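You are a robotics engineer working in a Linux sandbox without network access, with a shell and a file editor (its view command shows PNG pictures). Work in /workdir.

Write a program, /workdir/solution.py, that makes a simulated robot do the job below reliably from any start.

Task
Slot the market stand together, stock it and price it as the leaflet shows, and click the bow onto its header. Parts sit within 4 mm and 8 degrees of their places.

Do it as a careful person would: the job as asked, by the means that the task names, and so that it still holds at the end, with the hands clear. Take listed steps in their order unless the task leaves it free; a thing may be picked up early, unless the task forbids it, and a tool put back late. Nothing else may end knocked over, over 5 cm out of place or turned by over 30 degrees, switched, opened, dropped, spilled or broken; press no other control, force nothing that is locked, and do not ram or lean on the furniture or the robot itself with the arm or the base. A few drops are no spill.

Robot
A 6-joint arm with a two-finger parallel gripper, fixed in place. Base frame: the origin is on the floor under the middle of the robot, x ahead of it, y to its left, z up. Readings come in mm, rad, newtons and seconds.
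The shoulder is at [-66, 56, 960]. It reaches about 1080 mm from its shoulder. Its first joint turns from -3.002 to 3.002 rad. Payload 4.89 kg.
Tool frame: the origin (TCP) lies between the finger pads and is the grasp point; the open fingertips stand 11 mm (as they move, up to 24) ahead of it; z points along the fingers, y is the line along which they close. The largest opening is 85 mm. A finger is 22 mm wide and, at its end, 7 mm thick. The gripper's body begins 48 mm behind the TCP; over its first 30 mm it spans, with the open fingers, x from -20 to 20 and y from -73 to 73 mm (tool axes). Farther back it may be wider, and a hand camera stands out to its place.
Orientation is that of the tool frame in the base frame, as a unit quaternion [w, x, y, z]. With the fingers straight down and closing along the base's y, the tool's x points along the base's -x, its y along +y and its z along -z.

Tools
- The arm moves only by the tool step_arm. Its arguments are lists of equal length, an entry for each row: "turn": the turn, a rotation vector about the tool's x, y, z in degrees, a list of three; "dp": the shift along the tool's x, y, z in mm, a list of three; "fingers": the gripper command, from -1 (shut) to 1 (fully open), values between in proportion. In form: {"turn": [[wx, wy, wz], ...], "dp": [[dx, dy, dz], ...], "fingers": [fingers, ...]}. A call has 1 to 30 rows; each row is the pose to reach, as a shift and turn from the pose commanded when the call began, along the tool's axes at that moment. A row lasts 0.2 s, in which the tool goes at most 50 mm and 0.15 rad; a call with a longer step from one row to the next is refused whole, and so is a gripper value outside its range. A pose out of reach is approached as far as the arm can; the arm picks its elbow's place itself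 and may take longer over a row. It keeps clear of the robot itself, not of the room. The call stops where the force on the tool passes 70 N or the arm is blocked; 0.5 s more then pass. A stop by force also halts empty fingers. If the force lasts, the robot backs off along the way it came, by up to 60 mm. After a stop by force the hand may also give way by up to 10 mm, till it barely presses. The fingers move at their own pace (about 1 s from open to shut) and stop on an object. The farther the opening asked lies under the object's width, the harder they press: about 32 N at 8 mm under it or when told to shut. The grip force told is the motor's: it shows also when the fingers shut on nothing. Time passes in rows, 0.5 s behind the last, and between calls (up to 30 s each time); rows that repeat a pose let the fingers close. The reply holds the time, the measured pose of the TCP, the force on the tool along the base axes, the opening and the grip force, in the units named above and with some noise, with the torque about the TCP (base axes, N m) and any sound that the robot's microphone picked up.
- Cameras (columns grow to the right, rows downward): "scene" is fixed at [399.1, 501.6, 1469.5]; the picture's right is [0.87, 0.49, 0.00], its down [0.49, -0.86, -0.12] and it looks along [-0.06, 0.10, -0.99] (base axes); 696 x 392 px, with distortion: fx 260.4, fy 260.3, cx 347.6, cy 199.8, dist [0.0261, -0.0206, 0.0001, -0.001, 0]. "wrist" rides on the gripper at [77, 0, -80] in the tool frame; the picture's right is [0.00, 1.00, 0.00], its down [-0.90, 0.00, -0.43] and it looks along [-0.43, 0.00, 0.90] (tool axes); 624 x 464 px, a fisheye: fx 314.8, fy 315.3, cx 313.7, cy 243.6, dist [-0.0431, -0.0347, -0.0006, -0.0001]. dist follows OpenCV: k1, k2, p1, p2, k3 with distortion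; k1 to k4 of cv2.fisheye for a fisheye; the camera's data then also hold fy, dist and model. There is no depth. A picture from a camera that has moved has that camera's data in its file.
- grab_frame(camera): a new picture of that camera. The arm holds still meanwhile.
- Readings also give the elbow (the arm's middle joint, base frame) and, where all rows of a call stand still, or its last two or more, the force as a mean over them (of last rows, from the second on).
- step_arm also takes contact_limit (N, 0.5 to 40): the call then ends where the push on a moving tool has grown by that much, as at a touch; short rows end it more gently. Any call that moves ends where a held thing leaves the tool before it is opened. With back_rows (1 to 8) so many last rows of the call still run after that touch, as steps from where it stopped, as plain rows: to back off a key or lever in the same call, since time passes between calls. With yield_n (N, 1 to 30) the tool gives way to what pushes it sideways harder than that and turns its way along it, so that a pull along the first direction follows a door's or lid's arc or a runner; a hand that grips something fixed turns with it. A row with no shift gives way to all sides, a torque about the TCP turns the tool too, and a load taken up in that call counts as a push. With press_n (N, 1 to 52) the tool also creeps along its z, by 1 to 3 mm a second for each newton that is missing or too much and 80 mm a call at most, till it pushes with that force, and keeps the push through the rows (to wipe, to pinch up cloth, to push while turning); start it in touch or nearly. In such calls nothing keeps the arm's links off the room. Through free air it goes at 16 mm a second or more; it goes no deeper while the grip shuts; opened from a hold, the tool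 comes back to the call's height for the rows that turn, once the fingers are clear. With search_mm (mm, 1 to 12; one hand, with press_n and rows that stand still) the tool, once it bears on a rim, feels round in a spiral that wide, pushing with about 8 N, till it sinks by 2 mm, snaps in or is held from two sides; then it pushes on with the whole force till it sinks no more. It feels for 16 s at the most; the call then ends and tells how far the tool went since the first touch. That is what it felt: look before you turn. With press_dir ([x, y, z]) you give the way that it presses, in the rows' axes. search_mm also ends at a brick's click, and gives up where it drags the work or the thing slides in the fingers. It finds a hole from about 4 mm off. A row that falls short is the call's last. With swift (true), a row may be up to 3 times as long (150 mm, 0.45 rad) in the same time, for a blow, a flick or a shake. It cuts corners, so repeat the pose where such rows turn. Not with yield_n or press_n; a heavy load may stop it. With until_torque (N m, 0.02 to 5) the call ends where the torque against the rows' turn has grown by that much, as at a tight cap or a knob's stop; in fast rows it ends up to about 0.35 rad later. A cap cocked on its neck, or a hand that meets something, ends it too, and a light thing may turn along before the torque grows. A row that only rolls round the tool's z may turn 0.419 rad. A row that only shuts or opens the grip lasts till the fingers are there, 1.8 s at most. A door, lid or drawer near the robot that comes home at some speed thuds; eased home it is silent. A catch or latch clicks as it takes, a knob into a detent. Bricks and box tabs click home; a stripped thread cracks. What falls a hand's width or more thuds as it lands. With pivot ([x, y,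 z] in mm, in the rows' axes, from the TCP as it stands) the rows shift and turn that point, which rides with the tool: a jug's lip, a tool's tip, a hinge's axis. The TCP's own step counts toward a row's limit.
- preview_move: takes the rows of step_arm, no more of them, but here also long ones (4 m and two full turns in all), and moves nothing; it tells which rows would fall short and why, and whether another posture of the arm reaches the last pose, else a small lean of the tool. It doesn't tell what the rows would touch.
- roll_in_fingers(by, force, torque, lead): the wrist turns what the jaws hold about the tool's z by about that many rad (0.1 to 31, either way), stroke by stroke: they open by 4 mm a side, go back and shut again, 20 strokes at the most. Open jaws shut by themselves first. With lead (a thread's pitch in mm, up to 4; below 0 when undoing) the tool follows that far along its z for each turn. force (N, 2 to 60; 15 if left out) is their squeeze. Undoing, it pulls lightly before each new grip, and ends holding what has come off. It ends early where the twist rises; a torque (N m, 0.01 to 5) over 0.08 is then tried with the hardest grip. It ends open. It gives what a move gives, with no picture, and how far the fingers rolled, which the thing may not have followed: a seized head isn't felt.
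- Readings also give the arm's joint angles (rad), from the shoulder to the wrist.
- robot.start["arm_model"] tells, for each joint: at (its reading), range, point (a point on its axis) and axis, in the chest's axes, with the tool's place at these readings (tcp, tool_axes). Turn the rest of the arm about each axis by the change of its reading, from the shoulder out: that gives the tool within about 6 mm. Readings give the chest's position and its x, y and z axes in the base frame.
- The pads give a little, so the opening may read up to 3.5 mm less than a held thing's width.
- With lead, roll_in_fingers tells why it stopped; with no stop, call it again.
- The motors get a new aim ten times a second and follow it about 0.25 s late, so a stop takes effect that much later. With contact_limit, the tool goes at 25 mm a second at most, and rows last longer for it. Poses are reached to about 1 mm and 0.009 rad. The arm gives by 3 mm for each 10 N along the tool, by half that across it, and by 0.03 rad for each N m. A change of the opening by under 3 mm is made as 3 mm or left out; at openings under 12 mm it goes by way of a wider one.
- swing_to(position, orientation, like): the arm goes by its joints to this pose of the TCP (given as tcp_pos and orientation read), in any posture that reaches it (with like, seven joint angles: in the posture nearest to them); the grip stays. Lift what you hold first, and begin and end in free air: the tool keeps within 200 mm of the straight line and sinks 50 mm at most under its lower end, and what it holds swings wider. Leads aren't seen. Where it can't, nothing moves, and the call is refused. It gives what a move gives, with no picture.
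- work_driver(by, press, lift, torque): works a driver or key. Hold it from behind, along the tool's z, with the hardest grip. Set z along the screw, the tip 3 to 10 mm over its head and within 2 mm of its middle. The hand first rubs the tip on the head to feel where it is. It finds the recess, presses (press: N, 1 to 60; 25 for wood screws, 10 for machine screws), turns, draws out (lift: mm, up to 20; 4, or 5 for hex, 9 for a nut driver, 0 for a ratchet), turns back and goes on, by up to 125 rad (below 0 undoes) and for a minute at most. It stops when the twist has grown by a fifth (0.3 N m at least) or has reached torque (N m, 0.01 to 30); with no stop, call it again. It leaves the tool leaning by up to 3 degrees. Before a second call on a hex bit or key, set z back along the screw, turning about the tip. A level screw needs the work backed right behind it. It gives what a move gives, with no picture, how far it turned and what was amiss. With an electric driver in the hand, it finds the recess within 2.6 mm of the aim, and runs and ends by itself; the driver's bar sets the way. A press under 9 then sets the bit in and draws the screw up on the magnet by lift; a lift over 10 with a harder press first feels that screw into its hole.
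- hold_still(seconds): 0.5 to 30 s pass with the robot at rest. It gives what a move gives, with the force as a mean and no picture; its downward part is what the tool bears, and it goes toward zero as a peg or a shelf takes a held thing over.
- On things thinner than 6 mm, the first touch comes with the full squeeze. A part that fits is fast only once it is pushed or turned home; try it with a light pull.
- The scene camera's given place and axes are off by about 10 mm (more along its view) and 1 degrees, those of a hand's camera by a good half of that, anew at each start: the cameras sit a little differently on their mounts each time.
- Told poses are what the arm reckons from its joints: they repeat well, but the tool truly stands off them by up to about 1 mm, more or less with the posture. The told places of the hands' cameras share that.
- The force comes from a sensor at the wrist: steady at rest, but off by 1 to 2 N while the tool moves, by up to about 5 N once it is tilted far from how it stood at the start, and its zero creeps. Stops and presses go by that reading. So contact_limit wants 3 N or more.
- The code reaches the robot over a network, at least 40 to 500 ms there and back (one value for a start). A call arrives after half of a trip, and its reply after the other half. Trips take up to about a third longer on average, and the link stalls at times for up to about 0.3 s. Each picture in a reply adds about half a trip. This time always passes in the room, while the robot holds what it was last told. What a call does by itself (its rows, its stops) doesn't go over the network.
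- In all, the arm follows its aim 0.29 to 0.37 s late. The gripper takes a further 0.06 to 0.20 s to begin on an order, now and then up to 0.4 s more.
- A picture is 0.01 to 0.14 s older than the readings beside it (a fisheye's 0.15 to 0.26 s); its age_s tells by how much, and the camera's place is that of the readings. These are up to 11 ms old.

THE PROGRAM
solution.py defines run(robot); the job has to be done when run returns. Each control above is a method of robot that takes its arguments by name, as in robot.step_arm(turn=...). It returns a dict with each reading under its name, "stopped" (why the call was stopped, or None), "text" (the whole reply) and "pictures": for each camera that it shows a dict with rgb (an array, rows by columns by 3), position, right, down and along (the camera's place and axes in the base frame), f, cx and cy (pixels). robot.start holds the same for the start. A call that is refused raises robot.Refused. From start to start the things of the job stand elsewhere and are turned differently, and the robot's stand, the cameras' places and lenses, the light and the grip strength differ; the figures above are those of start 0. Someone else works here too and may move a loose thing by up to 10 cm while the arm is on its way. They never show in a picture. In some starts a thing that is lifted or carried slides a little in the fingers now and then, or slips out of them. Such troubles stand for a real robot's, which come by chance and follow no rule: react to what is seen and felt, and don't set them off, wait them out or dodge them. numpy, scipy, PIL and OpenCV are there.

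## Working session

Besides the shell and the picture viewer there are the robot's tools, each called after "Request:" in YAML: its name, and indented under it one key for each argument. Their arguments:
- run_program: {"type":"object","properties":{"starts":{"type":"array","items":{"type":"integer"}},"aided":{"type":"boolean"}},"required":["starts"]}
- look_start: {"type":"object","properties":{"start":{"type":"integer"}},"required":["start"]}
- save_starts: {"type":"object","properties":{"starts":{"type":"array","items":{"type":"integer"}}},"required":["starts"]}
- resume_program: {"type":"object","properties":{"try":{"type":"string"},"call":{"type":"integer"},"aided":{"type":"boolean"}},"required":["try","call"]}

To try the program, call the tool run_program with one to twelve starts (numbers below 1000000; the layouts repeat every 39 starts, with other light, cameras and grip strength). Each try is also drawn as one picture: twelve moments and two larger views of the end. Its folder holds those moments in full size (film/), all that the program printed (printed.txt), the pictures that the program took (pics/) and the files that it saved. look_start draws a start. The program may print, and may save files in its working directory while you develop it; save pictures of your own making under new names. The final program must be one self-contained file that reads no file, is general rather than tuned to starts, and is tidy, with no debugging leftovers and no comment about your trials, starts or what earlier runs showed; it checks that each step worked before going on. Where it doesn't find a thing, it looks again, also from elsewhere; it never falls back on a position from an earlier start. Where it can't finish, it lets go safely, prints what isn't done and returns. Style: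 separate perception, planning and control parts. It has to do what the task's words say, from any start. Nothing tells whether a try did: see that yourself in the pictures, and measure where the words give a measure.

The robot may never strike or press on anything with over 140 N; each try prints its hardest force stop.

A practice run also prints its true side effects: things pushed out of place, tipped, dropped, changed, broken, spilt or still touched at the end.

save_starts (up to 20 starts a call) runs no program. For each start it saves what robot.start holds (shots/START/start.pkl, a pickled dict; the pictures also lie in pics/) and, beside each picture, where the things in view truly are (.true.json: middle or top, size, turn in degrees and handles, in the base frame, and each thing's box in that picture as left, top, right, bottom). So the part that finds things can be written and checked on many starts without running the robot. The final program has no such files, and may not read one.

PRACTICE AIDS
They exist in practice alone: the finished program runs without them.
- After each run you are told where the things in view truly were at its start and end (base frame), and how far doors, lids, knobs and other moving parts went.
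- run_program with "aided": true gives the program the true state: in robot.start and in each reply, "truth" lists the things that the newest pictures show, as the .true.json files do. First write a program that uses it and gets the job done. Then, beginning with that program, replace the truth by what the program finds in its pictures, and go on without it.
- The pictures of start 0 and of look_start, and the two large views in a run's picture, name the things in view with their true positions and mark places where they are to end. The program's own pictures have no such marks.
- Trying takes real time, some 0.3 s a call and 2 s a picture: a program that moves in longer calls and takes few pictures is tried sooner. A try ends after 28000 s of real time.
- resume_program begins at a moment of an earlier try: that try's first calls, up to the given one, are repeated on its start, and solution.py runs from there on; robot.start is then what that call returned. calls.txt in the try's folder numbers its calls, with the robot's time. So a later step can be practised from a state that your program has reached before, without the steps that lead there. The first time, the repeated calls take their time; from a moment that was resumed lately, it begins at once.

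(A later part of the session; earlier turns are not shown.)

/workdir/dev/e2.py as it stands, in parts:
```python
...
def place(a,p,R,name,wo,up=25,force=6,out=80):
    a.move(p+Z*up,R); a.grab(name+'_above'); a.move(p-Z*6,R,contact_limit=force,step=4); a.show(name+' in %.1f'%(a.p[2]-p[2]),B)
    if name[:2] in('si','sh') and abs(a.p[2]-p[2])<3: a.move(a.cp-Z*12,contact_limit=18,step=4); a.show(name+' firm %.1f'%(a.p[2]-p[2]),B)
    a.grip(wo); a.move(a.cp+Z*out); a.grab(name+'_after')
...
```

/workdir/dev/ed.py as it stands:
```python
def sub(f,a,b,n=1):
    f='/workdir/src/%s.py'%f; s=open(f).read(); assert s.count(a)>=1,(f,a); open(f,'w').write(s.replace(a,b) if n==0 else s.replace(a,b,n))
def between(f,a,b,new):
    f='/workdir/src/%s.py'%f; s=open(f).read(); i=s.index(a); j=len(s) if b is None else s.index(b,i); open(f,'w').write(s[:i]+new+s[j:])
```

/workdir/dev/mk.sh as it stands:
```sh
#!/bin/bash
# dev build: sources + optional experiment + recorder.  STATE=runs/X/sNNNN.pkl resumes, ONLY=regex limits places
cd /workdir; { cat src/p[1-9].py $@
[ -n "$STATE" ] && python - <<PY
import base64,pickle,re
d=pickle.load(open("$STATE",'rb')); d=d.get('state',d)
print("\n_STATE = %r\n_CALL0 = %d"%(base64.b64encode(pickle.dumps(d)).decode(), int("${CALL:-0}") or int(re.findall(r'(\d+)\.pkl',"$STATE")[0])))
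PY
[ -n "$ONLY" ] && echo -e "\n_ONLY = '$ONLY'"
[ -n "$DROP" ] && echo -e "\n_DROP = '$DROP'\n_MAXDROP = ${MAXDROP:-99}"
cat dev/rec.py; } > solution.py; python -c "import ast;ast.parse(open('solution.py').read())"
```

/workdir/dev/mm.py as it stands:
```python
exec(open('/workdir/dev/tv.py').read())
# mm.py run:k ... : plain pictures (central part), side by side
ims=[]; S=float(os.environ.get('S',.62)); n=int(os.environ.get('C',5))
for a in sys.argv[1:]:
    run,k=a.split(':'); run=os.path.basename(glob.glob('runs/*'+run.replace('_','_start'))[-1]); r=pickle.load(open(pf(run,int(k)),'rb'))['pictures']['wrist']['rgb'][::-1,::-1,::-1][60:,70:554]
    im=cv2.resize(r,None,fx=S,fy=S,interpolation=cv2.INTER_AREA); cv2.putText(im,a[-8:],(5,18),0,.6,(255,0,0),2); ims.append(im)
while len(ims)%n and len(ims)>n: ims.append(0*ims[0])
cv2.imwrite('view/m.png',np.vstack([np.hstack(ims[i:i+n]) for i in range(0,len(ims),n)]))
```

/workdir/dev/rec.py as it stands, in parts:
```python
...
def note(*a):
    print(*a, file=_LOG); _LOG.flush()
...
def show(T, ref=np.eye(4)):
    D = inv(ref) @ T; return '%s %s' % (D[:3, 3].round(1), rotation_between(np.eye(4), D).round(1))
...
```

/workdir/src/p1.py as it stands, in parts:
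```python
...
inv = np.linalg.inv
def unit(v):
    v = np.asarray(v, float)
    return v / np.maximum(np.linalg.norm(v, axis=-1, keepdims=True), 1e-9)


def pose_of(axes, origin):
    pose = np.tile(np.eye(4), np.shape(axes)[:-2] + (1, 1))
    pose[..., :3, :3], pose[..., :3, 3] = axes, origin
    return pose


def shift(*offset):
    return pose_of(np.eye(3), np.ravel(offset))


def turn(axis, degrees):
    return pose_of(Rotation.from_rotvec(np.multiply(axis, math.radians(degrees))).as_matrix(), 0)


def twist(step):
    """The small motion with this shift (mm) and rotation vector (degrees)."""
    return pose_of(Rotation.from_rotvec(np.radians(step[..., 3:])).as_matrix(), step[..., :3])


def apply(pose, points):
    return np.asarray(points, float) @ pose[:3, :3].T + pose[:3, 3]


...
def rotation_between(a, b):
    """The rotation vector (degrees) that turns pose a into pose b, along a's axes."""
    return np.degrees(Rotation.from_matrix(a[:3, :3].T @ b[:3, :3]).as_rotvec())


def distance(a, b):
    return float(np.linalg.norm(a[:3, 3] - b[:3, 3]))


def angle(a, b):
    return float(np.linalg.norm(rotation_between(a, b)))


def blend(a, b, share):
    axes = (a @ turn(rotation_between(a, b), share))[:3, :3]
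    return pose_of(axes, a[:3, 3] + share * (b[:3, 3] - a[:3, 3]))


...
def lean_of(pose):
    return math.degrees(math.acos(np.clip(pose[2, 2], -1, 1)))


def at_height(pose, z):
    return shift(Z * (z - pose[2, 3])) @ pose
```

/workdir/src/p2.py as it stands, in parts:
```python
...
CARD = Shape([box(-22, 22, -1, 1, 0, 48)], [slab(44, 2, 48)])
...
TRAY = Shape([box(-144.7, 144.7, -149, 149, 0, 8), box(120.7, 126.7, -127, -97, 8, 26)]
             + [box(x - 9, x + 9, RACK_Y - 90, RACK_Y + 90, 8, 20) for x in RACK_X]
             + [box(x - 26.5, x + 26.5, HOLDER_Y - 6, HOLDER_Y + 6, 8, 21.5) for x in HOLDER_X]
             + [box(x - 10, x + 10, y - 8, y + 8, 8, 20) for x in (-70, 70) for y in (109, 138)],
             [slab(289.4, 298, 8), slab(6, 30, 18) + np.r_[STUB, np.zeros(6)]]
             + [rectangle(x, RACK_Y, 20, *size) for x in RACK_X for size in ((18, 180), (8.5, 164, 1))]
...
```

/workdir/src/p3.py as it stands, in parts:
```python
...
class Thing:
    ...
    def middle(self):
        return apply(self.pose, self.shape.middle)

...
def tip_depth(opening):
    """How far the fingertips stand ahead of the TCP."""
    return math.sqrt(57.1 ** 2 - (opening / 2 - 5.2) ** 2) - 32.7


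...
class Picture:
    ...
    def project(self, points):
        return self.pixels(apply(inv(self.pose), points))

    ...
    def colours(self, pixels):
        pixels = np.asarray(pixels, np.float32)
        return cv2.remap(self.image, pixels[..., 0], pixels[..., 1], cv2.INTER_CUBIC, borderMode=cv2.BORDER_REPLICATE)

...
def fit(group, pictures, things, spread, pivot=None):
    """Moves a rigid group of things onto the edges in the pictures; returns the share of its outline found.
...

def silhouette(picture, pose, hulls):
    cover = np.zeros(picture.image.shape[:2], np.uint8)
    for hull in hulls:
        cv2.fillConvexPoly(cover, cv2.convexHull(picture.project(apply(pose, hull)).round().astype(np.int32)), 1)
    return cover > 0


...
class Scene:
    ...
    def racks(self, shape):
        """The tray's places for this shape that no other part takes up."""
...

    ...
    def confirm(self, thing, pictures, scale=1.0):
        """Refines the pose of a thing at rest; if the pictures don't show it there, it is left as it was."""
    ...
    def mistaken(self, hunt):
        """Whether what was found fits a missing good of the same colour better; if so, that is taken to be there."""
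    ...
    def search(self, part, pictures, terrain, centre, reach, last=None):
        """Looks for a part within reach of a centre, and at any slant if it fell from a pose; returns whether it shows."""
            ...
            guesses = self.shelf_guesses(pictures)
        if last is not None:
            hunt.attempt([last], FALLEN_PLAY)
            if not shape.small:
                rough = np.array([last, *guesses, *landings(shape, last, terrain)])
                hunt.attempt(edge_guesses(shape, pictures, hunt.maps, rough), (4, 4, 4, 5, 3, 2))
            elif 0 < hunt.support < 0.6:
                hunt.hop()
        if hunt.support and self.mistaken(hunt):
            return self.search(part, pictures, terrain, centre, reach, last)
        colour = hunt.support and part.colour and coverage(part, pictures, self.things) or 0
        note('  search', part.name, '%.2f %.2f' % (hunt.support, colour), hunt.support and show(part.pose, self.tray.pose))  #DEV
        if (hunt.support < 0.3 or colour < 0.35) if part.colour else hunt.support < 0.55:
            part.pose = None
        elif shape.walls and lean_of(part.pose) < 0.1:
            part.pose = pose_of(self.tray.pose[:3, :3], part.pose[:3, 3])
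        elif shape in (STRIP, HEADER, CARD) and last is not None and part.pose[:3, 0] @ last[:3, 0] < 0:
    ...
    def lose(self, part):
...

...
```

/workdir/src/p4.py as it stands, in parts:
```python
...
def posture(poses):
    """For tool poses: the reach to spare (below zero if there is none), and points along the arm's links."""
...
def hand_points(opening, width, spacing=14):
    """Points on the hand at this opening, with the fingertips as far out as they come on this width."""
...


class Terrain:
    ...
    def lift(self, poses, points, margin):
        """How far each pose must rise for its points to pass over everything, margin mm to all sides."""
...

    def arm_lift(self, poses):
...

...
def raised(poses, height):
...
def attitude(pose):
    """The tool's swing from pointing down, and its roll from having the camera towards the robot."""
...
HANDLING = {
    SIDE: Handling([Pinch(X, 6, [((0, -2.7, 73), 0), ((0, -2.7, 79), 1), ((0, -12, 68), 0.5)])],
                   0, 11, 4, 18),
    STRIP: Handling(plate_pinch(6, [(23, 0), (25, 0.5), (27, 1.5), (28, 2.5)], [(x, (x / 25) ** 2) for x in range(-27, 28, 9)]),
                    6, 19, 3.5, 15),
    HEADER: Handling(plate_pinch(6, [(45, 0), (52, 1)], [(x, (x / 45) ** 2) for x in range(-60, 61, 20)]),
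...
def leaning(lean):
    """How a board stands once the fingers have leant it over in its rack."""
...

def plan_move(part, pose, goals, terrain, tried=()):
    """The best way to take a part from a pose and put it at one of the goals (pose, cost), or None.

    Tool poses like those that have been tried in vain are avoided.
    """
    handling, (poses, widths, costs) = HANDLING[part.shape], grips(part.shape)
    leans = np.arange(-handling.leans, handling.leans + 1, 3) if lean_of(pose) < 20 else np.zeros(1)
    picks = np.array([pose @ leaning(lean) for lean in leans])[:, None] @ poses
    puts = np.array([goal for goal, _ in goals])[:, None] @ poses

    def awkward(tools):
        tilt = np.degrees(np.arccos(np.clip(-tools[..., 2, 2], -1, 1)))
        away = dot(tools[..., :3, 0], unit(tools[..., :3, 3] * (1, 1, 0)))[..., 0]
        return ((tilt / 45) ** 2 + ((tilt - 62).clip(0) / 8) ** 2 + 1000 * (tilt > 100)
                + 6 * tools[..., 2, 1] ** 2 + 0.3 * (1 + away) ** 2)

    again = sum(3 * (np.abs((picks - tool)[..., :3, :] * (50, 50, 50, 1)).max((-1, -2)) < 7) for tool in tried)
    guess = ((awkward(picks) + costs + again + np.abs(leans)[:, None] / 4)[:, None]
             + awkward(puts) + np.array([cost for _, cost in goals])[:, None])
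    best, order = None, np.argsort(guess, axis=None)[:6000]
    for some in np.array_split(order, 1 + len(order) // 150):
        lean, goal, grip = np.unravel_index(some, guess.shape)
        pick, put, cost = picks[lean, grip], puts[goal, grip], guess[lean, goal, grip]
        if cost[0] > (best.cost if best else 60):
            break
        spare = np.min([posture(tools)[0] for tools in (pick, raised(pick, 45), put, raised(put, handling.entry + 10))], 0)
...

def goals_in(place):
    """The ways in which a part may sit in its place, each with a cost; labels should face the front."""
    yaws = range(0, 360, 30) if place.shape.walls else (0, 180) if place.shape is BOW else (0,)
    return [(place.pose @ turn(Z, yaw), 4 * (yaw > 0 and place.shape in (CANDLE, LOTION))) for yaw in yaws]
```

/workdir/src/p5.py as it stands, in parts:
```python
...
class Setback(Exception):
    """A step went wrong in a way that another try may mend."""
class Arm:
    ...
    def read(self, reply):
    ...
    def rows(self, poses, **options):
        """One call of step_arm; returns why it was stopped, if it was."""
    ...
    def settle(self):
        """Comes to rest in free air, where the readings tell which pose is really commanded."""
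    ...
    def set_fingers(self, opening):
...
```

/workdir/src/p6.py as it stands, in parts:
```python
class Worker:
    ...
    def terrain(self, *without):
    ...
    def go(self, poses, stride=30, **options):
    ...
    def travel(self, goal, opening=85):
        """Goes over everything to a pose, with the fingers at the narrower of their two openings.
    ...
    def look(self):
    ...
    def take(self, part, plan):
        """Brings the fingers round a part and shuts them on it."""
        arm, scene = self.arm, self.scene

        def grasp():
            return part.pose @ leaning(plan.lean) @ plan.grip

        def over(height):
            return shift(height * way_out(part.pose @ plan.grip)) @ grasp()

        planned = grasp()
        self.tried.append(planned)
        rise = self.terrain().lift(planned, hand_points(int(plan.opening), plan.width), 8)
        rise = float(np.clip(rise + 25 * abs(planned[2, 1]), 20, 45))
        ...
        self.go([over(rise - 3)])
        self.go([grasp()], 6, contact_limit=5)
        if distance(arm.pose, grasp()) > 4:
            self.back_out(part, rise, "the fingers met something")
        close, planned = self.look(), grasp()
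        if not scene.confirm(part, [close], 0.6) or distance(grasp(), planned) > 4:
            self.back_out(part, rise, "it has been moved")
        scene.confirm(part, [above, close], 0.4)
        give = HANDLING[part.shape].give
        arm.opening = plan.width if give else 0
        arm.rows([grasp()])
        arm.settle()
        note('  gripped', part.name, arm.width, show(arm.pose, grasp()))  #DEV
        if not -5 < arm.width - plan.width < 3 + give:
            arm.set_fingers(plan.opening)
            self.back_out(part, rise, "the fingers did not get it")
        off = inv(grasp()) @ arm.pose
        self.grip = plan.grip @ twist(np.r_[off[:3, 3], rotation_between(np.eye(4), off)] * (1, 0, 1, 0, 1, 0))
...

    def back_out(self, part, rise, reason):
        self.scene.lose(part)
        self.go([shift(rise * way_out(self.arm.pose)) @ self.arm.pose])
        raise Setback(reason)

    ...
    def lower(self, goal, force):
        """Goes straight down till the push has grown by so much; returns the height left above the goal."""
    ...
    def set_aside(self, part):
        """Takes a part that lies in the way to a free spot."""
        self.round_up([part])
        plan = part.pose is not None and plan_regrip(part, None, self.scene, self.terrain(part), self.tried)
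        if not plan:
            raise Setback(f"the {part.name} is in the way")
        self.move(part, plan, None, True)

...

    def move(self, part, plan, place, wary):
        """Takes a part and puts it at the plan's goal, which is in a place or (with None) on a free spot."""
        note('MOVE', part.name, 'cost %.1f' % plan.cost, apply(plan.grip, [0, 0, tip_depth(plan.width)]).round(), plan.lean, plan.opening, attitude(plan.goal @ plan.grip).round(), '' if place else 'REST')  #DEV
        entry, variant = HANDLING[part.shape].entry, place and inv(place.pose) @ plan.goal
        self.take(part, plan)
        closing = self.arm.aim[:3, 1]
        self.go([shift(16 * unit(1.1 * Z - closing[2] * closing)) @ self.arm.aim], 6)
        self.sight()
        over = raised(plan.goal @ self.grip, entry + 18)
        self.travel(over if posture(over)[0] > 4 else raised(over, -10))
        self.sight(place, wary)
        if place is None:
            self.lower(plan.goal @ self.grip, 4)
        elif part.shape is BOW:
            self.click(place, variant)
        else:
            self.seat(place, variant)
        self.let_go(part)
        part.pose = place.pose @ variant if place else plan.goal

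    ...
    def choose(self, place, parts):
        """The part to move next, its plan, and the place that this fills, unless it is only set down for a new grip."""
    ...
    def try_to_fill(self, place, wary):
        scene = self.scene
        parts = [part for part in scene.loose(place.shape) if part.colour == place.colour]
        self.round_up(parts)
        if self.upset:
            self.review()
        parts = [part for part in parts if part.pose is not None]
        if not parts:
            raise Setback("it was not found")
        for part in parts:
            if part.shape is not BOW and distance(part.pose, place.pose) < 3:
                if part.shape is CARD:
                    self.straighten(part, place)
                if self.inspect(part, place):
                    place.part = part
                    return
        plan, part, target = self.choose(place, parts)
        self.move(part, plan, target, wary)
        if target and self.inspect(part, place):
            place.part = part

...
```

Request:
resume_program:
  try: "048_start5667"
  call: 695
  aided: true

```text
start 5667: the program ran to its end; ended at 1241 s after 168 calls; force stops 0; side effects: none; picture: runs/049_start5667/film.png
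truly, at the start (base frame, mm): plywood stand base middle [368.0, 636.0, 769.0], turned -45.0 degrees; stepped side middle [490.0, 480.0, 884.0], turned -41.0 degrees; stepped side middle [517.0, 456.0, 884.0], turned -41.0 degrees; pink header board middle [698.0, 524.0, 799.0], turned -41.0 degrees; teal name strip middle [679.0, 502.0, 781.0], turned -41.0 degrees; white stand shelf middle [87.0, 787.0, 783.0], turned -45.0 degrees; pink bath fizzer middle [573.0, 348.0, 790.0], turned -41.0 degrees; blue bath fizzer middle [620.0, 307.0, 790.0], turned -41.0 degrees; yellow bath fizzer middle [527.0, 389.0, 790.0], turned -41.0 degrees; yellow price card middle [529.0, 313.0, 792.0], turned -41.0 degrees; white stand shelf middle [147.0, 847.0, 783.0], turned -45.0 degrees; green votive candle middle [663.0, 357.0, 793.0], turned -41.0 degrees; orange votive candle middle [570.0, 438.0, 793.0], turned -41.0 degrees; purple votive candle middle [617.0, 398.0, 793.0], turned -41.0 degrees; green price card middle [572.0, 275.0, 792.0], turned -41.0 degrees; white stand shelf middle [207.0, 907.0, 783.0], turned -45.0 degrees
truly, at the end (base frame, mm): plywood stand base middle [368.0, 636.0, 769.0], turned -45.0 degrees; stepped side middle [447.0, 557.0, 883.0], turned -45.0 degrees; stepped side middle [288.0, 715.0, 883.0], turned -45.0 degrees; pink header board middle [702.0, 520.0, 799.0], turned -41.0 degrees; teal name strip middle [294.0, 563.0, 794.0], turned -45.0 degrees; white stand shelf middle [323.0, 591.0, 815.0], turned -45.0 degrees; pink bath fizzer middle [267.0, 646.0, 835.0], turned 16.0 degrees; blue bath fizzer middle [305.0, 610.0, 835.0], turned -134.0 degrees; yellow bath fizzer middle [342.0, 572.0, 835.0], turned 16.0 degrees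; yellow price card middle [373.0, 530.0, 836.0], turned -45.0 degrees; white stand shelf middle [366.0, 634.0, 850.0], turned -45.0 degrees; green votive candle middle [311.0, 688.0, 872.0], turned -45.0 degrees; orange votive candle middle [347.0, 653.0, 872.0], turned -45.0 degrees; purple votive candle middle [385.0, 615.0, 872.0], turned -46.0 degrees; green price card middle [746.0, 313.0, 761.0], turned 49.0 degrees; white stand shelf middle [410.0, 679.0, 885.0], turned -45.0 degrees
calls 863 pics 28 cpu 2 time 1240.5
```

```bash
cd /workdir && grep -v "search\|pic \|confirm" runs/049_start5667/log.txt | cut -c1-200 | tail -36
```

```text
CASE 3.5 6 is 6.6625190791017985
press [-0.4 -0.3  0.1] [-0.1  0.2  0.2] [0.1 0.3 0.5] x -1.1 foot u 9.8 z 1.3 theta 41
press [-0.5 -0.5 -2.3] [-0.   0.3  0.2] [0.3 0.6 1.1] x -1.1 foot u 9.6 z -0.1 theta 42
CASE 1 6 is 6.191592549656491
press [ 0.4 -0.1  0.1] [ 0.1 -0.1 -0. ] [ 0.5 -0.2  0.1] x -1.0 foot u 1.2 z 1.0 theta 89
press [ 0.3  0.2 -0.3] [ 0.1 -0.1 -0. ] [0.1 0.2 0.2] x -1.0 foot u 0.8 z 0.0 theta 90
CASE 2 9 is 1.8246380287777697
press [0.4 0.3 0.3] [ 0.1  0.  -0.1] [ 0.1  0.8 -0.4] x -2.1 foot u 50.2 z 1.0 theta 0
press [ 0.3  0.2 -0.1] [ 0.1  0.  -0.1] [ 0.6  1.3 -0.5] x -2.1 foot u 50.2 z 1.0 theta 0
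CASE 2 5 is 1.1226395605079347
press [0.  0.7 0.3] [ 0.  -0.  -0.3] [ 0.4  0.4 -0.4] x -1.7 foot u 49.5 z 1.0 theta 0
press [0.1 0.7 0.2] [ 0.  -0.  -0.3] [0.2 0.9 0.5] x -1.7 foot u 49.5 z 1.0 theta 0
CASE 2.5 7 is -0.5003290319914413
press [ 0.   0.  -0.2] [-0.  -0.2 -0.4] [0.4 0.7 0. ] x -0.7 foot u 48.2 z 1.0 theta 0
press [-0.1 -0.2  0. ] [-0.  -0.2 -0.4] [ 0.1  0.7 -0.1] x -0.7 foot u 48.2 z 1.0 theta 0
close 36 36.0 [ 0.2  1.5 -0.4] x -0.7 foot u 48.2 z 1.0 theta 0
level [ 1.   1.2 -0.9] x -0.7 foot u 48.2 z 1.0 theta 0
up [ 0.9  0.6 -0.6] x -0.7 foot u 48.2 z 1.0 theta 0
pinched 0.0 [ 1.3  1.2 -0.4] x -0.7 foot u 48.2 z 1.0 theta 0
lifted x -0.7 foot u 48.2 z 1.0 theta 0
```

```bash
cd /workdir && cat > /tmp/e1.py <<'EOF'
exec(open('/workdir/dev/ed.py').read())
sub('p3','''def silhouette(picture, pose, hulls):''','''def price_upright(pose, pictures):
    """Turns a lying card in its plane till its price, which is printed above its middle, is the right way up."""
    spots = np.array([(x, 0, z) for x in range(-16, 17, 2) for z in range(4, 45, 2)])
    poses = [pose @ shift(CARD.middle) @ turn(Y, spin) @ shift(-CARD.middle) for spin in range(0, 360, 90)]
    return max(poses, key=lambda trial: sum(picture.colours(picture.project(apply(trial, spots))[None])[0].mean(1)
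                                            @ np.sign(CARD.middle[2] - spots[:, 2]) for picture in pictures))


def silhouette(picture, pose, hulls):''')
sub('p3','''        if hunt.support and self.mistaken(hunt):''','''        if hunt.support and shape is CARD and lean_of(part.pose) > 45:
            part.pose = price_upright(part.pose, pictures)
            hunt.support = fit([part], pictures, self.things, part.play)
        if hunt.support and self.mistaken(hunt):''')
sub('p4','''def goals_in(place):''','''def fingertips(frame, opening):
    """The tool pose that has the fingertips at a frame's origin, pointing down its z and closing along its y."""
    return frame @ turn(Y, 180) @ shift(0, 0, -tip_depth(opening))


def brink(tray, along):
    """A frame on the table under the tray's right edge, whose y points in over the tray."""
    return tray.pose @ shift(TRAY.high[0], along, 0) @ turn(Z, 90)


def astride(edge, out, height, opening, tilt=12):
    """A tool pose with one fingertip so far outside an edge, and the other raised over the tray by the tilt."""
    return fingertips(edge @ shift(0, -out, height) @ turn(X, tilt) @ shift(0, opening / 2, 0), opening)


def lying_frame(card):
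    """A level frame at the middle of a lying card, whose y points to the card's top."""
    return shift(card.middle) @ turn(Z, math.degrees(math.atan2(-card.pose[0, 2], card.pose[1, 2])))


def plan_brink(tray, terrain):
    """How far along the tray's right edge the hand has room to tip a card up, or None."""
    for along in (10, -15, 35, -40, 60):
        pose = astride(brink(tray, along), 1, 16, 48)
        if posture(pose)[0] > 10 and terrain.arm_lift(pose) < 0 and terrain.lift(pose, hand_points(48, 48), 5) < 0:
            return along
    return None


def plan_drag(card, goal, terrain):
    """The tool poses in which the fingertips press on a lying card and take it to a lying frame, turning it on the way."""
    frames = [lying_frame(card), goal]
    if distance(*frames) > 25 or angle(*frames) > 15:
        clear = goal @ shift(0, 45, 0)
        frames[1:] = pose_of(frames[0][:3, :3], clear[:3, 3]), clear, goal
    else:
        frames[1] = shift(1.2 * unit((goal - frames[0])[:3, 3])) @ goal
    ways = [fingertips(np.array(frames) @ shift(0, 3, 1) @ turn(Z, spin), 14) for spin in range(0, 360, 90)]
    return min(ways, key=lambda way: max(abs(attitude(pose)[2]) for pose in way)
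               + 40 * max(terrain.lift(way[0], hand_points(14, 14), 0), 0))


def goals_in(place):''')
between('p6','''        give = HANDLING[part.shape].give
        arm.opening = plan.width if give else 0''','''    def back_out(self''','''        self.close_on(part, plan, rise)

    def close_on(self, part, plan, rise):
        arm, give, grasp = self.arm, HANDLING[part.shape].give, part.pose @ leaning(plan.lean) @ plan.grip
        arm.opening = plan.width if give else 0
        arm.rows([grasp])
        arm.settle()
        note('  gripped', part.name, arm.width, show(arm.pose, grasp))  #DEV
        if not max(plan.width - 5, 0.8) < arm.width < plan.width + 3 + give:
            arm.set_fingers(plan.opening)
            self.back_out(part, rise, "the fingers did not get it")
        off = inv(grasp) @ arm.pose
        self.grip = plan.grip @ twist(np.r_[off[:3, 3], rotation_between(np.eye(4), off)] * (1, 0, 1, 0, 1, 0))
        self.held, self.gripped, self.origin = part, arm.width, part.pose

    def drag_to_brink(self, card):
        """Drags a lying card under the fingertips till its foot overhangs the tray's edge; returns the frame there."""
        arm, scene = self.arm, self.scene
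        along = plan_brink(scene.tray, self.terrain(card))
        if along is None:
            raise Setback("it lies flat, and there is no way to take it")
        for attempt in range(6):
            edge = brink(scene.tray, along)
            goal, start = edge @ shift(0, CARD.middle[2] - 6, TRAY.solids[0, 5] + 1), lying_frame(card)
            aside, short, _ = (inv(goal) @ start)[:3, 3]
            note('  brink', show(start, goal))  #DEV
            if attempt and abs(short) < 1 and abs(aside) < 8 and angle(start, goal) < 2.5:
                return edge @ shift(aside, 0, 0)
            way = plan_drag(card, goal, self.terrain(card))
            self.travel(raised(way[0], 14), 14)
            arm.settle()
            self.lower(raised(way[0], -3), 3)
            self.go([arm.aim] * 3 + [at_height(pose, arm.aim[2, 3]) for pose in way[1:]], 5, press_n=4)
            self.go([raised(arm.aim, 14)])
            card.pose = goal @ turn(X, -90) @ turn(Z, 180 * (card.pose[2, 1] > 0)) @ shift(-CARD.middle)
            self.travel(astride(edge, 1, 50, 48), 48)
            picture = self.look()
            scene.confirm(scene.tray, [picture], 0.7)
            fit([card], [picture], scene.things, (6, 6, 0, 0, 0, 6))
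            if not scene.confirm(card, [picture], 0.4):
                break
        scene.lose(card)
        raise Setback("it does not follow the fingers")

    def tip_up(self, card, place):
        """Takes a card that lies on the tray by its faces; returns the plan to go on with.

        One fingertip presses its overhanging foot down beside the tray, which stands it up between the fingers.
        """
        arm, edge = self.arm, self.drag_to_brink(card)
        standing = edge @ shift(0, -1.5, 0) @ turn(Z, 180 * (card.pose[2, 1] > 0))
        plan = plan_move(card, standing, goals_in(place), self.terrain(card), along=edge[:3, 1])
        if plan is None:
            raise Setback("it lies flat, and there is no way to take it")
        for out in (0.7, -0.5, 2):
            self.go([astride(edge, out, 15, 48)])
            arm.settle()
            self.go([astride(edge, out, 3, 48)], 1.5, contact_limit=5)
            note('  tip', out, show(arm.pose, astride(edge, out, 3, 48)), arm.force)  #DEV
            if arm.pose[2, 3] < astride(edge, out, 4, 48)[2, 3]:
                break
            self.go([astride(edge, out, 15, 48)], 1.5)
            self.scene.confirm(card, [self.look()])
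        else:
            self.back_out(card, 20, "it does not tip up")
        for opening in range(44, 27, -4):
            arm.rows([astride(edge, out, 3, opening)] * 2)
            arm.set_fingers(opening)
        self.go([astride(edge, out + 2, 3, 28), astride(edge, 12, 11, 28, 0)], 2)
        arm.set_fingers(14)
        card.pose = standing
        self.go([standing @ plan.grip], 4)
        self.close_on(card, plan, 30)
        self.origin = self.scene.racks(CARD)[0]
        return plan

''')
sub('p6','''        self.move(part, plan, None, True)''','''        self.take(part, plan)
        self.deliver(part, plan, None, True)''')
sub('p6','''    def move(self, part, plan, place, wary):
        """Takes a part and puts it at the plan's goal, which is in a place or (with None) on a free spot."""
        note('MOVE', part.name, 'cost %.1f' % plan.cost, apply(plan.grip, [0, 0, tip_depth(plan.width)]).round(), plan.lean, plan.opening, attitude(plan.goal @ plan.grip).round(), '' if place else 'REST')  #DEV
        entry, variant = HANDLING[part.shape].entry, place and inv(place.pose) @ plan.goal
        self.take(part, plan)
''','''    def deliver(self, part, plan, place, wary):
        """Puts the part just taken at the plan's goal, which is in a place or (with None) on a free spot."""
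        entry, variant = HANDLING[part.shape].entry, place and inv(place.pose) @ plan.goal
''')
sub('p6','''        arm, scene = self.arm, self.scene

        def grasp():''','''        arm, scene = self.arm, self.scene
        note('MOVE', part.name, 'cost %.1f' % plan.cost, apply(plan.grip, [0, 0, tip_depth(plan.width)]).round(), plan.lean, plan.opening, attitude(plan.goal @ plan.grip).round())  #DEV

        def grasp():''')
sub('p6','''        plan, part, target = self.choose(place, parts)
        self.move(part, plan, target, wary)
''','''        part, target = parts[0], place
        if part.shape is CARD and lean_of(part.pose) > 60 and part in scene.tray_load:
            note('MOVE', part.name, 'TIP')  #DEV
            plan = self.tip_up(part, place)
        else:
            plan, part, target = self.choose(place, parts)
            self.take(part, plan)
        self.deliver(part, plan, target, wary)
''')
sub('p4','''def plan_move(part, pose, goals, terrain, tried=()):
    """The best way to take a part from a pose and put it at one of the goals (pose, cost), or None.

    Tool poses like those that have been tried in vain are avoided.
''','''def plan_move(part, pose, goals, terrain, tried=(), along=(0, 0, 0)):
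    """The best way to take a part from a pose and put it at one of the goals (pose, cost), or None.

    Tool poses like those that have been tried in vain are avoided, and so are those whose y is against along.
''')
sub('p4','''    guess = ((awkward(picks) + costs + again''','''    again = again + 1000 * (picks[..., :3, 1] @ along < 0)
    guess = ((awkward(picks) + costs + again''')
EOF
python /tmp/e1.py; cat dev/ed.py; grep -n "def close_on" -B6 src/p6.py | head -12; grep -n "def back_out" -B3 -A3 src/p6.py; STATE=runs/045_start5667/p111.pkl CALL=624 ONLY='green card' dev/mk.sh
```

```text
def sub(f,a,b,n=1):
    f='/workdir/src/%s.py'%f; s=open(f).read(); assert s.count(a)>=1,(f,a); open(f,'w').write(s.replace(a,b) if n==0 else s.replace(a,b,n))
def between(f,a,b,new):
    f='/workdir/src/%s.py'%f; s=open(f).read(); i=s.index(a); j=len(s) if b is None else s.index(b,i); open(f,'w').write(s[:i]+new+s[j:])
198-        close, planned = self.look(), grasp()
199-        if not scene.confirm(part, [close], 0.6) or distance(grasp(), planned) > 4:
200-            self.back_out(part, rise, "it has been moved")
201-        scene.confirm(part, [above, close], 0.4)
202-        self.close_on(part, plan, rise)
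203-
204:    def close_on(self, part, plan, rise):
275-        self.origin = self.scene.racks(CARD)[0]
276-        return plan
277-
278:    def back_out(self, part, rise, reason):
279-        self.scene.lose(part)
280-        self.go([shift(rise * way_out(self.arm.pose)) @ self.arm.pose])
281-        raise Setback(reason)
```

Request:
resume_program:
  try: "045_start5667"
  call: 624

```text
start 5667: the program ran to its end; ended at 2138 s after 846 calls; force stops 0; side effects: none; picture: runs/050_start5667/film.png
truly, at the start (base frame, mm): plywood stand base middle [368.0, 636.0, 769.0], turned -45.0 degrees; stepped side middle [490.0, 480.0, 884.0], turned -41.0 degrees; stepped side middle [517.0, 456.0, 884.0], turned -41.0 degrees; pink header board middle [698.0, 524.0, 799.0], turned -41.0 degrees; teal name strip middle [679.0, 502.0, 781.0], turned -41.0 degrees; white stand shelf middle [87.0, 787.0, 783.0], turned -45.0 degrees; pink bath fizzer middle [573.0, 348.0, 790.0], turned -41.0 degrees; blue bath fizzer middle [620.0, 307.0, 790.0], turned -41.0 degrees; yellow bath fizzer middle [527.0, 389.0, 790.0], turned -41.0 degrees; yellow price card middle [529.0, 313.0, 792.0], turned -41.0 degrees; white stand shelf middle [147.0, 847.0, 783.0], turned -45.0 degrees; green votive candle middle [663.0, 357.0, 793.0], turned -41.0 degrees; orange votive candle middle [570.0, 438.0, 793.0], turned -41.0 degrees; purple votive candle middle [617.0, 398.0, 793.0], turned -41.0 degrees; green price card middle [572.0, 275.0, 792.0], turned -41.0 degrees; white stand shelf middle [207.0, 907.0, 783.0], turned -45.0 degrees
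truly, at the end (base frame, mm): plywood stand base middle [368.0, 637.0, 769.0], turned -45.0 degrees; stepped side middle [447.0, 558.0, 883.0], turned -45.0 degrees; stepped side middle [288.0, 716.0, 883.0], turned -45.0 degrees; pink header board middle [696.0, 524.0, 799.0], turned -41.0 degrees; teal name strip middle [294.0, 563.0, 794.0], turned -45.0 degrees; white stand shelf middle [323.0, 592.0, 815.0], turned -45.0 degrees; pink bath fizzer middle [268.0, 646.0, 835.0], turned 16.0 degrees; blue bath fizzer middle [305.0, 611.0, 835.0], turned -134.0 degrees; yellow bath fizzer middle [342.0, 573.0, 835.0], turned 16.0 degrees; yellow price card middle [373.0, 531.0, 836.0], turned -45.0 degrees; white stand shelf middle [367.0, 636.0, 850.0], turned -45.0 degrees; green votive candle middle [311.0, 691.0, 872.0], turned -45.0 degrees; orange votive candle middle [347.0, 655.0, 872.0], turned -45.0 degrees; purple votive candle middle [385.0, 617.0, 872.0], turned -46.0 degrees; green price card middle [418.0, 574.0, 874.0], turned -45.0 degrees; white stand shelf middle [410.0, 679.0, 885.0], turned -45.0 degrees
Not done: green card, as it does not sit right.
calls 1470 pics 95 cpu 42 time 2137.5
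```

```bash
cd /workdir && grep -v "pic \|confirm" runs/050_start5667/log.txt | cut -c1-200 | tail -36
```

```text
  seat 5 left 6.4 [2.  1.6 0.7]
    wiggle 6.4 [1.8 1.2 3.8]
    wiggle 6.4 [0.5 1.3 4.2]
    firm 6.5 [1.2 1.4 0.4]
  misfit green card 0.64 0.84 [-8.7 -0.8  5.8] [ 3.7 13.7  4.8]
  misfit green card 0.62 0.92 [-9.6 -0.1  3.7] [ 1.  14.1  0.9]
SET green card it does not sit right
MOVE green card cost 0.9 [ 2.  0. 33.] 0 16.0 [ -2. -15. 100.]
  gripped green card 1.9 [ 0.1  0.3 -0.3] [-0.   0.1 -0.2]
  place moved [0.3 0.2 0. ] [0. 0. 0.]
  seat 0 left 7.2 [1.5 1.5 0.2]
    wiggle 6.8 [0.4 1.5 3.4]
    wiggle 7.1 [0.9 0.6 3.7]
    firm 7.2 [1.5 1.2 0.4]
  place moved [-0.2  0.3 -0. ] [0. 0. 0.]
  seat 1 left 7.0 [1.5 1.7 0.2]
    wiggle 7.0 [1.6 2.4 3.4]
    wiggle 7.1 [1.5 0.7 3.3]
    firm 7.1 [ 1.4  1.9 -0.7]
  seat 2 left 6.9 [1.6 2.  0.1]
    wiggle 6.8 [1.4 1.3 3.5]
    wiggle 7.0 [1.2 0.6 3.9]
    firm 7.0 [1.2 1.9 0.4]
  seat 3 left 7.1 [1.7 1.9 0.1]
    wiggle 6.8 [1.3 2.  3.6]
    wiggle 6.5 [1.2 1.5 3.6]
    firm 6.6 [1.8 1.7 0.1]
  place moved [ 0.1 -0.2 -0. ] [0. 0. 0.]
  seat 4 left 5.7 [1.8 2.  0.6]
    wiggle 5.4 [0.9 0.8 2.8]
    wiggle 5.5 [2.1 0.9 3.7]
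    firm 5.5 [2.1 1.7 0.2]
  misfit green card 0.62 0.75 [10.3 -6.1 12. ] [  3.2 -14.1   7.3]
  misfit green card 0.63 0.93 [11.3  0.2  3.9] [  0.9 -14.3   0.1]
SET green card it does not sit right
SET not done green card it does not sit right
```

```bash
cd /workdir && grep -v "wiggle\|firm [0-9]" runs/050_start5667/log.txt | cut -c1-160 | head -64 | tail -56
```

```text
   pic 3 call 640 t 970.3
   pic 4 call 644 t 974.8
   pic 5 call 648 t 979.4
   pic 6 call 652 t 984.5
  confirm green card 0.11 0.0 [-1.3  1.6  0.1] [-4.1 -0.   0.1]
  confirm green card 0.08 0.0 [ 0.8 -0.4 -0. ] [-1.1  0.  -0.2]
  search green card 0.75 0.84 [-18.8 -62.8   7.8] [-87.4   7.8  -8.4]
MOVE green card TIP
  brink [-49.2 141.2  -0.2] [  -0.    -0.  -100.4]
   pic 7 call 665 t 1012.1
  confirm tray 0.82 None [ 0.5 -0.  -0. ] [0. 0. 0.]
  confirm green card 0.29 0.66 [ 0.6 -0.  -0. ] [-0.  -0.1  0.1]
  brink [-2.9  6.   0. ] [0.  0.  0.1]
   pic 8 call 677 t 1027.1
  confirm tray 0.83 None [ 0.2  0.3 -0. ] [ 0.  0. -0.]
  confirm green card 0.51 0.8 [ 0. -0.  0.] [-0.  -0.1  0. ]
  brink [ 0.1 12.4 -0. ] [0.  0.  1.5]
   pic 9 call 689 t 1041.8
  confirm tray 0.82 None [ 0.2 -0.1 -0. ] [ 0.  0. -0.]
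  confirm green card 0.47 0.79 [-0.  0.  0.] [ 0. -0.  0.]
  brink [0.2 1.5 0. ] [0.  0.  0.8]
   pic 10 call 701 t 1056.4
  confirm tray 0.82 None [-0.5 -0.1  0. ] [ 0.  0. -0.]
  confirm green card 0.46 0.79 [ 0. -0.  0.] [-0. -0.  0.]
  brink [-0.  -0.2  0. ] [0.  0.  0.1]
  tip 0.7 [0.1 0.5 0.9] [ 0.1 -0.1 -0.3] [ 0.4  0.5 -0.2]
  gripped green card 1.9 [-0.3  0.6  0.4] [-0.3  0.1 -0.1]
   pic 11 call 722 t 1084.2
   pic 12 call 728 t 1098.8
  confirm middle shelf 0.65 None [-0.2 -0.3 -0. ] [ 0.   0.  -0.2]
  place moved [ 0.3 -1.  -0. ] [ 0.   0.  -0.2]
  seat 0 left 10.4 [1.  1.4 0. ]
   pic 13 call 737 t 1110.7
  confirm middle shelf 0.61 None [-0.2  0.   0. ] [0.  0.  0.1]
  place moved [0.  0.2 0. ] [0.  0.  0.1]
  seat 1 left 10.5 [ 0.8  0.8 -0.2]
  seat 2 left 10.2 [ 1.1  1.1 -0.1]
  seat 3 left 10.4 [1.6 1.3 0.2]
   pic 14 call 760 t 1142.1
  confirm middle shelf 0.60 None [-0.1 -0.2 -0. ] [0. 0. 0.]
  place moved [-0.  -0.2 -0. ] [0. 0. 0.]
  seat 4 left 10.2 [ 0.4  1.4 -0.1]
  seat 5 left 10.0 [ 0.7  0.8 -0.3]
  seat 6 left 10.0 [0.5 1.1 0.2]
   pic 15 call 783 t 1173.9
  confirm middle shelf 0.60 None [0.  0.2 0. ] [0.  0.  0.1]
  place moved [0.  0.4 0. ] [0.  0.  0.1]
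  seat 7 left 10.8 [1.5 1.2 0.1]
SET green card it does not go into its place
   pic 16 call 802 t 1208.5
   pic 17 call 806 t 1213.2
   pic 18 call 810 t 1219.3
  follow tray 0.80 0.80 [-1.8 -0.4 -0. ] [ 0.  0. -0.]
  confirm green card 0.44 0.98 [-3.1 -0.  -0. ] [0.2 0.  0.6]
  search green card 0.64 0.98 [  20.3 -132.8   12.6] [  2.3 -18.   -0.1]
   pic 19 call 814 t 1226.2
```

```bash
cd /workdir && S=.75 C=4 python dev/mm.py 050_5667:7 050_5667:8 050_5667:10 050_5667:19; grep -n "press_n" runs/050_start5667/steps.txt | head -4 | cut -c1-170
```

```text
27:658 1002.0 rows 30 [-84.6  64.4   0. ] [  0.1  -0.  -38.6] -0.67 {'press_n': 4} -> [677.2, 377.0, 794.0] [1.9, 0.7, 3.3] [-0.2, 0.09, -0.02] 13.9 0.0  [0.36, 0.76, 0.0
28:659 1006.1 rows 17 [-36.3 -22.1   0.3] [ -0.2   0.2 -61.8] -0.67 {'press_n': 4} -> [706.6, 348.6, 793.6] [-1.0, 2.9, 4.2] [-0.13, 0.06, 0.03] 13.9 0.2  [0.31, 0.79, 0.
39:671 1021.1 rows 5 [-3.1 -7.1 -0. ] [ 0.2 -0.2 -0. ] -0.67 {'press_n': 4} -> [709.1, 346.5, 793.8] [-1.0, 0.8, 3.4] [-0.02, 0.08, 0.03] 13.9 0.1  [0.3, 0.79, 0.0, 1.39,
50:683 1036.0 rows 6 [  0.1 -13.2  -0. ] [ 0.  -0.1  1.3] -0.67 {'press_n': 4} -> [709.3, 346.5, 793.7] [-1.6, 1.5, 3.0] [-0.1, -0.03, 0.02] 13.9 0.0  [0.3, 0.79, 0.0, 1.
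```

View /workdir/view/m.png

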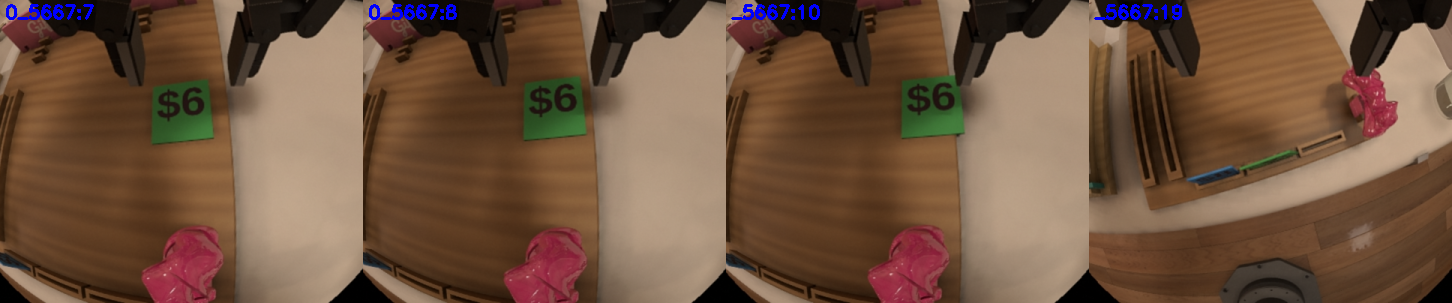

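```bash
cd /workdir && cat > /tmp/e1.py <<'EOF'
exec(open('/workdir/dev/ed.py').read())
between('p4','def plan_drag(','def goals_in(','''def plan_drag(start, goal, terrain):
    """The tool poses in which the fingertips press on a lying card and take it from one lying frame to another.

    A card only turns with the fingers while it slides, so it is turned on a detour; and it lags a little.
    """
    frames = [start, goal]
    if distance(start, goal) > 25 or angle(start, goal) > 2.5:
        far = apply(goal, (0, 40 + angle(start, goal) / 3, 0))
        frames[1:1] = pose_of(blend(start, goal, 0.6)[:3, :3], far), goal @ shift(0, 15, 0)
    frames[-1] = shift(1.2 * unit((goal - frames[-2])[:3, 3])) @ goal
    ways = [fingertips(np.array(frames) @ shift(0, 2, 1) @ turn(Z, spin), 22) for spin in range(0, 360, 90)]
    return min(ways, key=lambda way: max(abs(attitude(pose)[2]) for pose in way)
               + 40 * max(terrain.lift(way[0], hand_points(22, 22), 0), 0))


''')
between('p6','    def drag_to_brink(','    def tip_up(','''    def drag_to_brink(self, card):
        """Drags a lying card under the fingertips till its foot overhangs the tray's edge; returns the frame there."""
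        arm, scene, terrain = self.arm, self.scene, self.terrain(card)
        along = plan_brink(scene.tray, terrain)
        if along is None:
            raise Setback("it lies flat, and there is no way to take it")
        lying = turn(X, -90) @ turn(Z, 180 * (card.pose[2, 1] > 0)) @ shift(-CARD.middle)
        for attempt in range(7):
            edge = brink(scene.tray, along)
            start, goal = lying_frame(card), edge @ shift(0, CARD.middle[2] - 6, TRAY.solids[0, 5] + 1)
            aside, short, _ = (inv(goal) @ start)[:3, 3]
            note('  brink', show(start, goal))  #DEV
            if attempt and abs(short) < 1 and abs(aside) < 8 and angle(start, goal) < 2.5:
                return edge @ shift(aside, 0, 0)
            way = plan_drag(start, goal, terrain)
            self.travel(raised(way[0], 14), 22)
            arm.settle()
            self.lower(raised(way[0], -3), 3)
            self.go([arm.aim] * 3 + [at_height(pose, arm.aim[2, 3]) for pose in way[1:]], 5, press_n=4)
            self.go([raised(arm.aim, 14)])
            self.travel(astride(edge, 1, 50, 48), 48)
            pictures, card.astray = [self.look()], True
            scene.confirm(scene.tray, pictures, 0.7)
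            if not scene.search(card, pictures, terrain, goal[:3, 3], 60, goal @ lying):
                break
            card.pose = at_height(lying_frame(card), goal[2, 3]) @ lying
            if fit([card], pictures, scene.things, (2, 2, 0, 0, 0, 2)) < 0.55:
                break
        raise Setback("it does not follow the fingers")

''')
sub('p6','''        card.pose = standing
''','''        card.pose, card.astray = standing, False
''')
EOF
python /tmp/e1.py; STATE=runs/045_start5667/p111.pkl CALL=624 ONLY='green card' dev/mk.sh
```

```text
(no output)
```

Request:
resume_program:
  try: "045_start5667"
  call: 624

```text
start 5667: the program ran to its end; ended at 1101 s after 103 calls; force stops 0; side effects: none; picture: runs/051_start5667/film.png
truly, at the start (base frame, mm): plywood stand base middle [368.0, 636.0, 769.0], turned -45.0 degrees; stepped side middle [490.0, 480.0, 884.0], turned -41.0 degrees; stepped side middle [517.0, 456.0, 884.0], turned -41.0 degrees; pink header board middle [698.0, 524.0, 799.0], turned -41.0 degrees; teal name strip middle [679.0, 502.0, 781.0], turned -41.0 degrees; white stand shelf middle [87.0, 787.0, 783.0], turned -45.0 degrees; pink bath fizzer middle [573.0, 348.0, 790.0], turned -41.0 degrees; blue bath fizzer middle [620.0, 307.0, 790.0], turned -41.0 degrees; yellow bath fizzer middle [527.0, 389.0, 790.0], turned -41.0 degrees; yellow price card middle [529.0, 313.0, 792.0], turned -41.0 degrees; white stand shelf middle [147.0, 847.0, 783.0], turned -45.0 degrees; green votive candle middle [663.0, 357.0, 793.0], turned -41.0 degrees; orange votive candle middle [570.0, 438.0, 793.0], turned -41.0 degrees; purple votive candle middle [617.0, 398.0, 793.0], turned -41.0 degrees; green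 price card middle [572.0, 275.0, 792.0], turned -41.0 degrees; white stand shelf middle [207.0, 907.0, 783.0], turned -45.0 degrees
truly, at the end (base frame, mm): plywood stand base middle [368.0, 636.0, 769.0], turned -45.0 degrees; stepped side middle [447.0, 557.0, 883.0], turned -45.0 degrees; stepped side middle [288.0, 715.0, 883.0], turned -45.0 degrees; pink header board middle [697.0, 525.0, 799.0], turned -41.0 degrees; teal name strip middle [294.0, 563.0, 794.0], turned -45.0 degrees; white stand shelf middle [323.0, 591.0, 815.0], turned -45.0 degrees; pink bath fizzer middle [267.0, 646.0, 835.0], turned 16.0 degrees; blue bath fizzer middle [305.0, 610.0, 835.0], turned -134.0 degrees; yellow bath fizzer middle [342.0, 572.0, 835.0], turned 16.0 degrees; yellow price card middle [373.0, 530.0, 836.0], turned -45.0 degrees; white stand shelf middle [366.0, 634.0, 850.0], turned -45.0 degrees; green votive candle middle [311.0, 688.0, 872.0], turned -45.0 degrees; orange votive candle middle [347.0, 653.0, 872.0], turned -45.0 degrees; purple votive candle middle [385.0, 615.0, 872.0], turned -46.0 degrees; green price card middle [415.0, 573.0, 871.0], turned -45.0 degrees; white stand shelf middle [410.0, 679.0, 885.0], turned -45.0 degrees
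calls 727 pics 13 cpu 5 time 1100.7
```

```bash
cd /workdir && grep -v "pic \|confirm" runs/051_start5667/log.txt | cut -c1-200 | head -36
```

```text
FILL green card after call 624
  follow tray 0.82 0.82 [-0.4 -0.2  0. ] [ 0.   0.  -0.1]
  search green card 0.81 0.90 [-19.1 -62.4   9.6] [-89.6   8.1  -8.7]
  search green card 0.75 0.85 [-19.  -62.6   9. ] [ 10.4 121.4 121.7]
MOVE green card TIP
  brink [-49.  141.4   0.1] [  -0.    -0.  -100.4]
  search green card 0.77 0.80 [144.9   3.4   9.7] [ 66.3 -74.9 -74.1]
  brink [-3.5  5.6  0. ] [ 0.  0. -7.]
  search green card 0.78 0.81 [149.6  11.1   9.2] [-69.2 -69.3  69.3]
  brink [1.2 1.1 0. ] [0. 0. 0.]
  search green card 0.80 0.81 [150.   11.1   9.3] [-69.1 -69.2  69.4]
  brink [1.3 0.7 0. ] [0.  0.  0.1]
  tip 0.7 [-0.1  0.2  0.4] [0.1 0.1 0.1] [0.6 0.  0.8]
  gripped green card 1.9 [-0.4  0.7  0.4] [-0.2 -0.1  0. ]
  place moved [ 0.4 -1.1  0. ] [ 0.   0.  -0.2]
  seat 0 left 0.6 [1.1 1.6 1.1]
    firm 0.6 [1.3 1.4 0.1]
  misfit green card 0.76 0.85 [-0.1 -0.2  0. ] [-0.1 -0.  -0. ]
```

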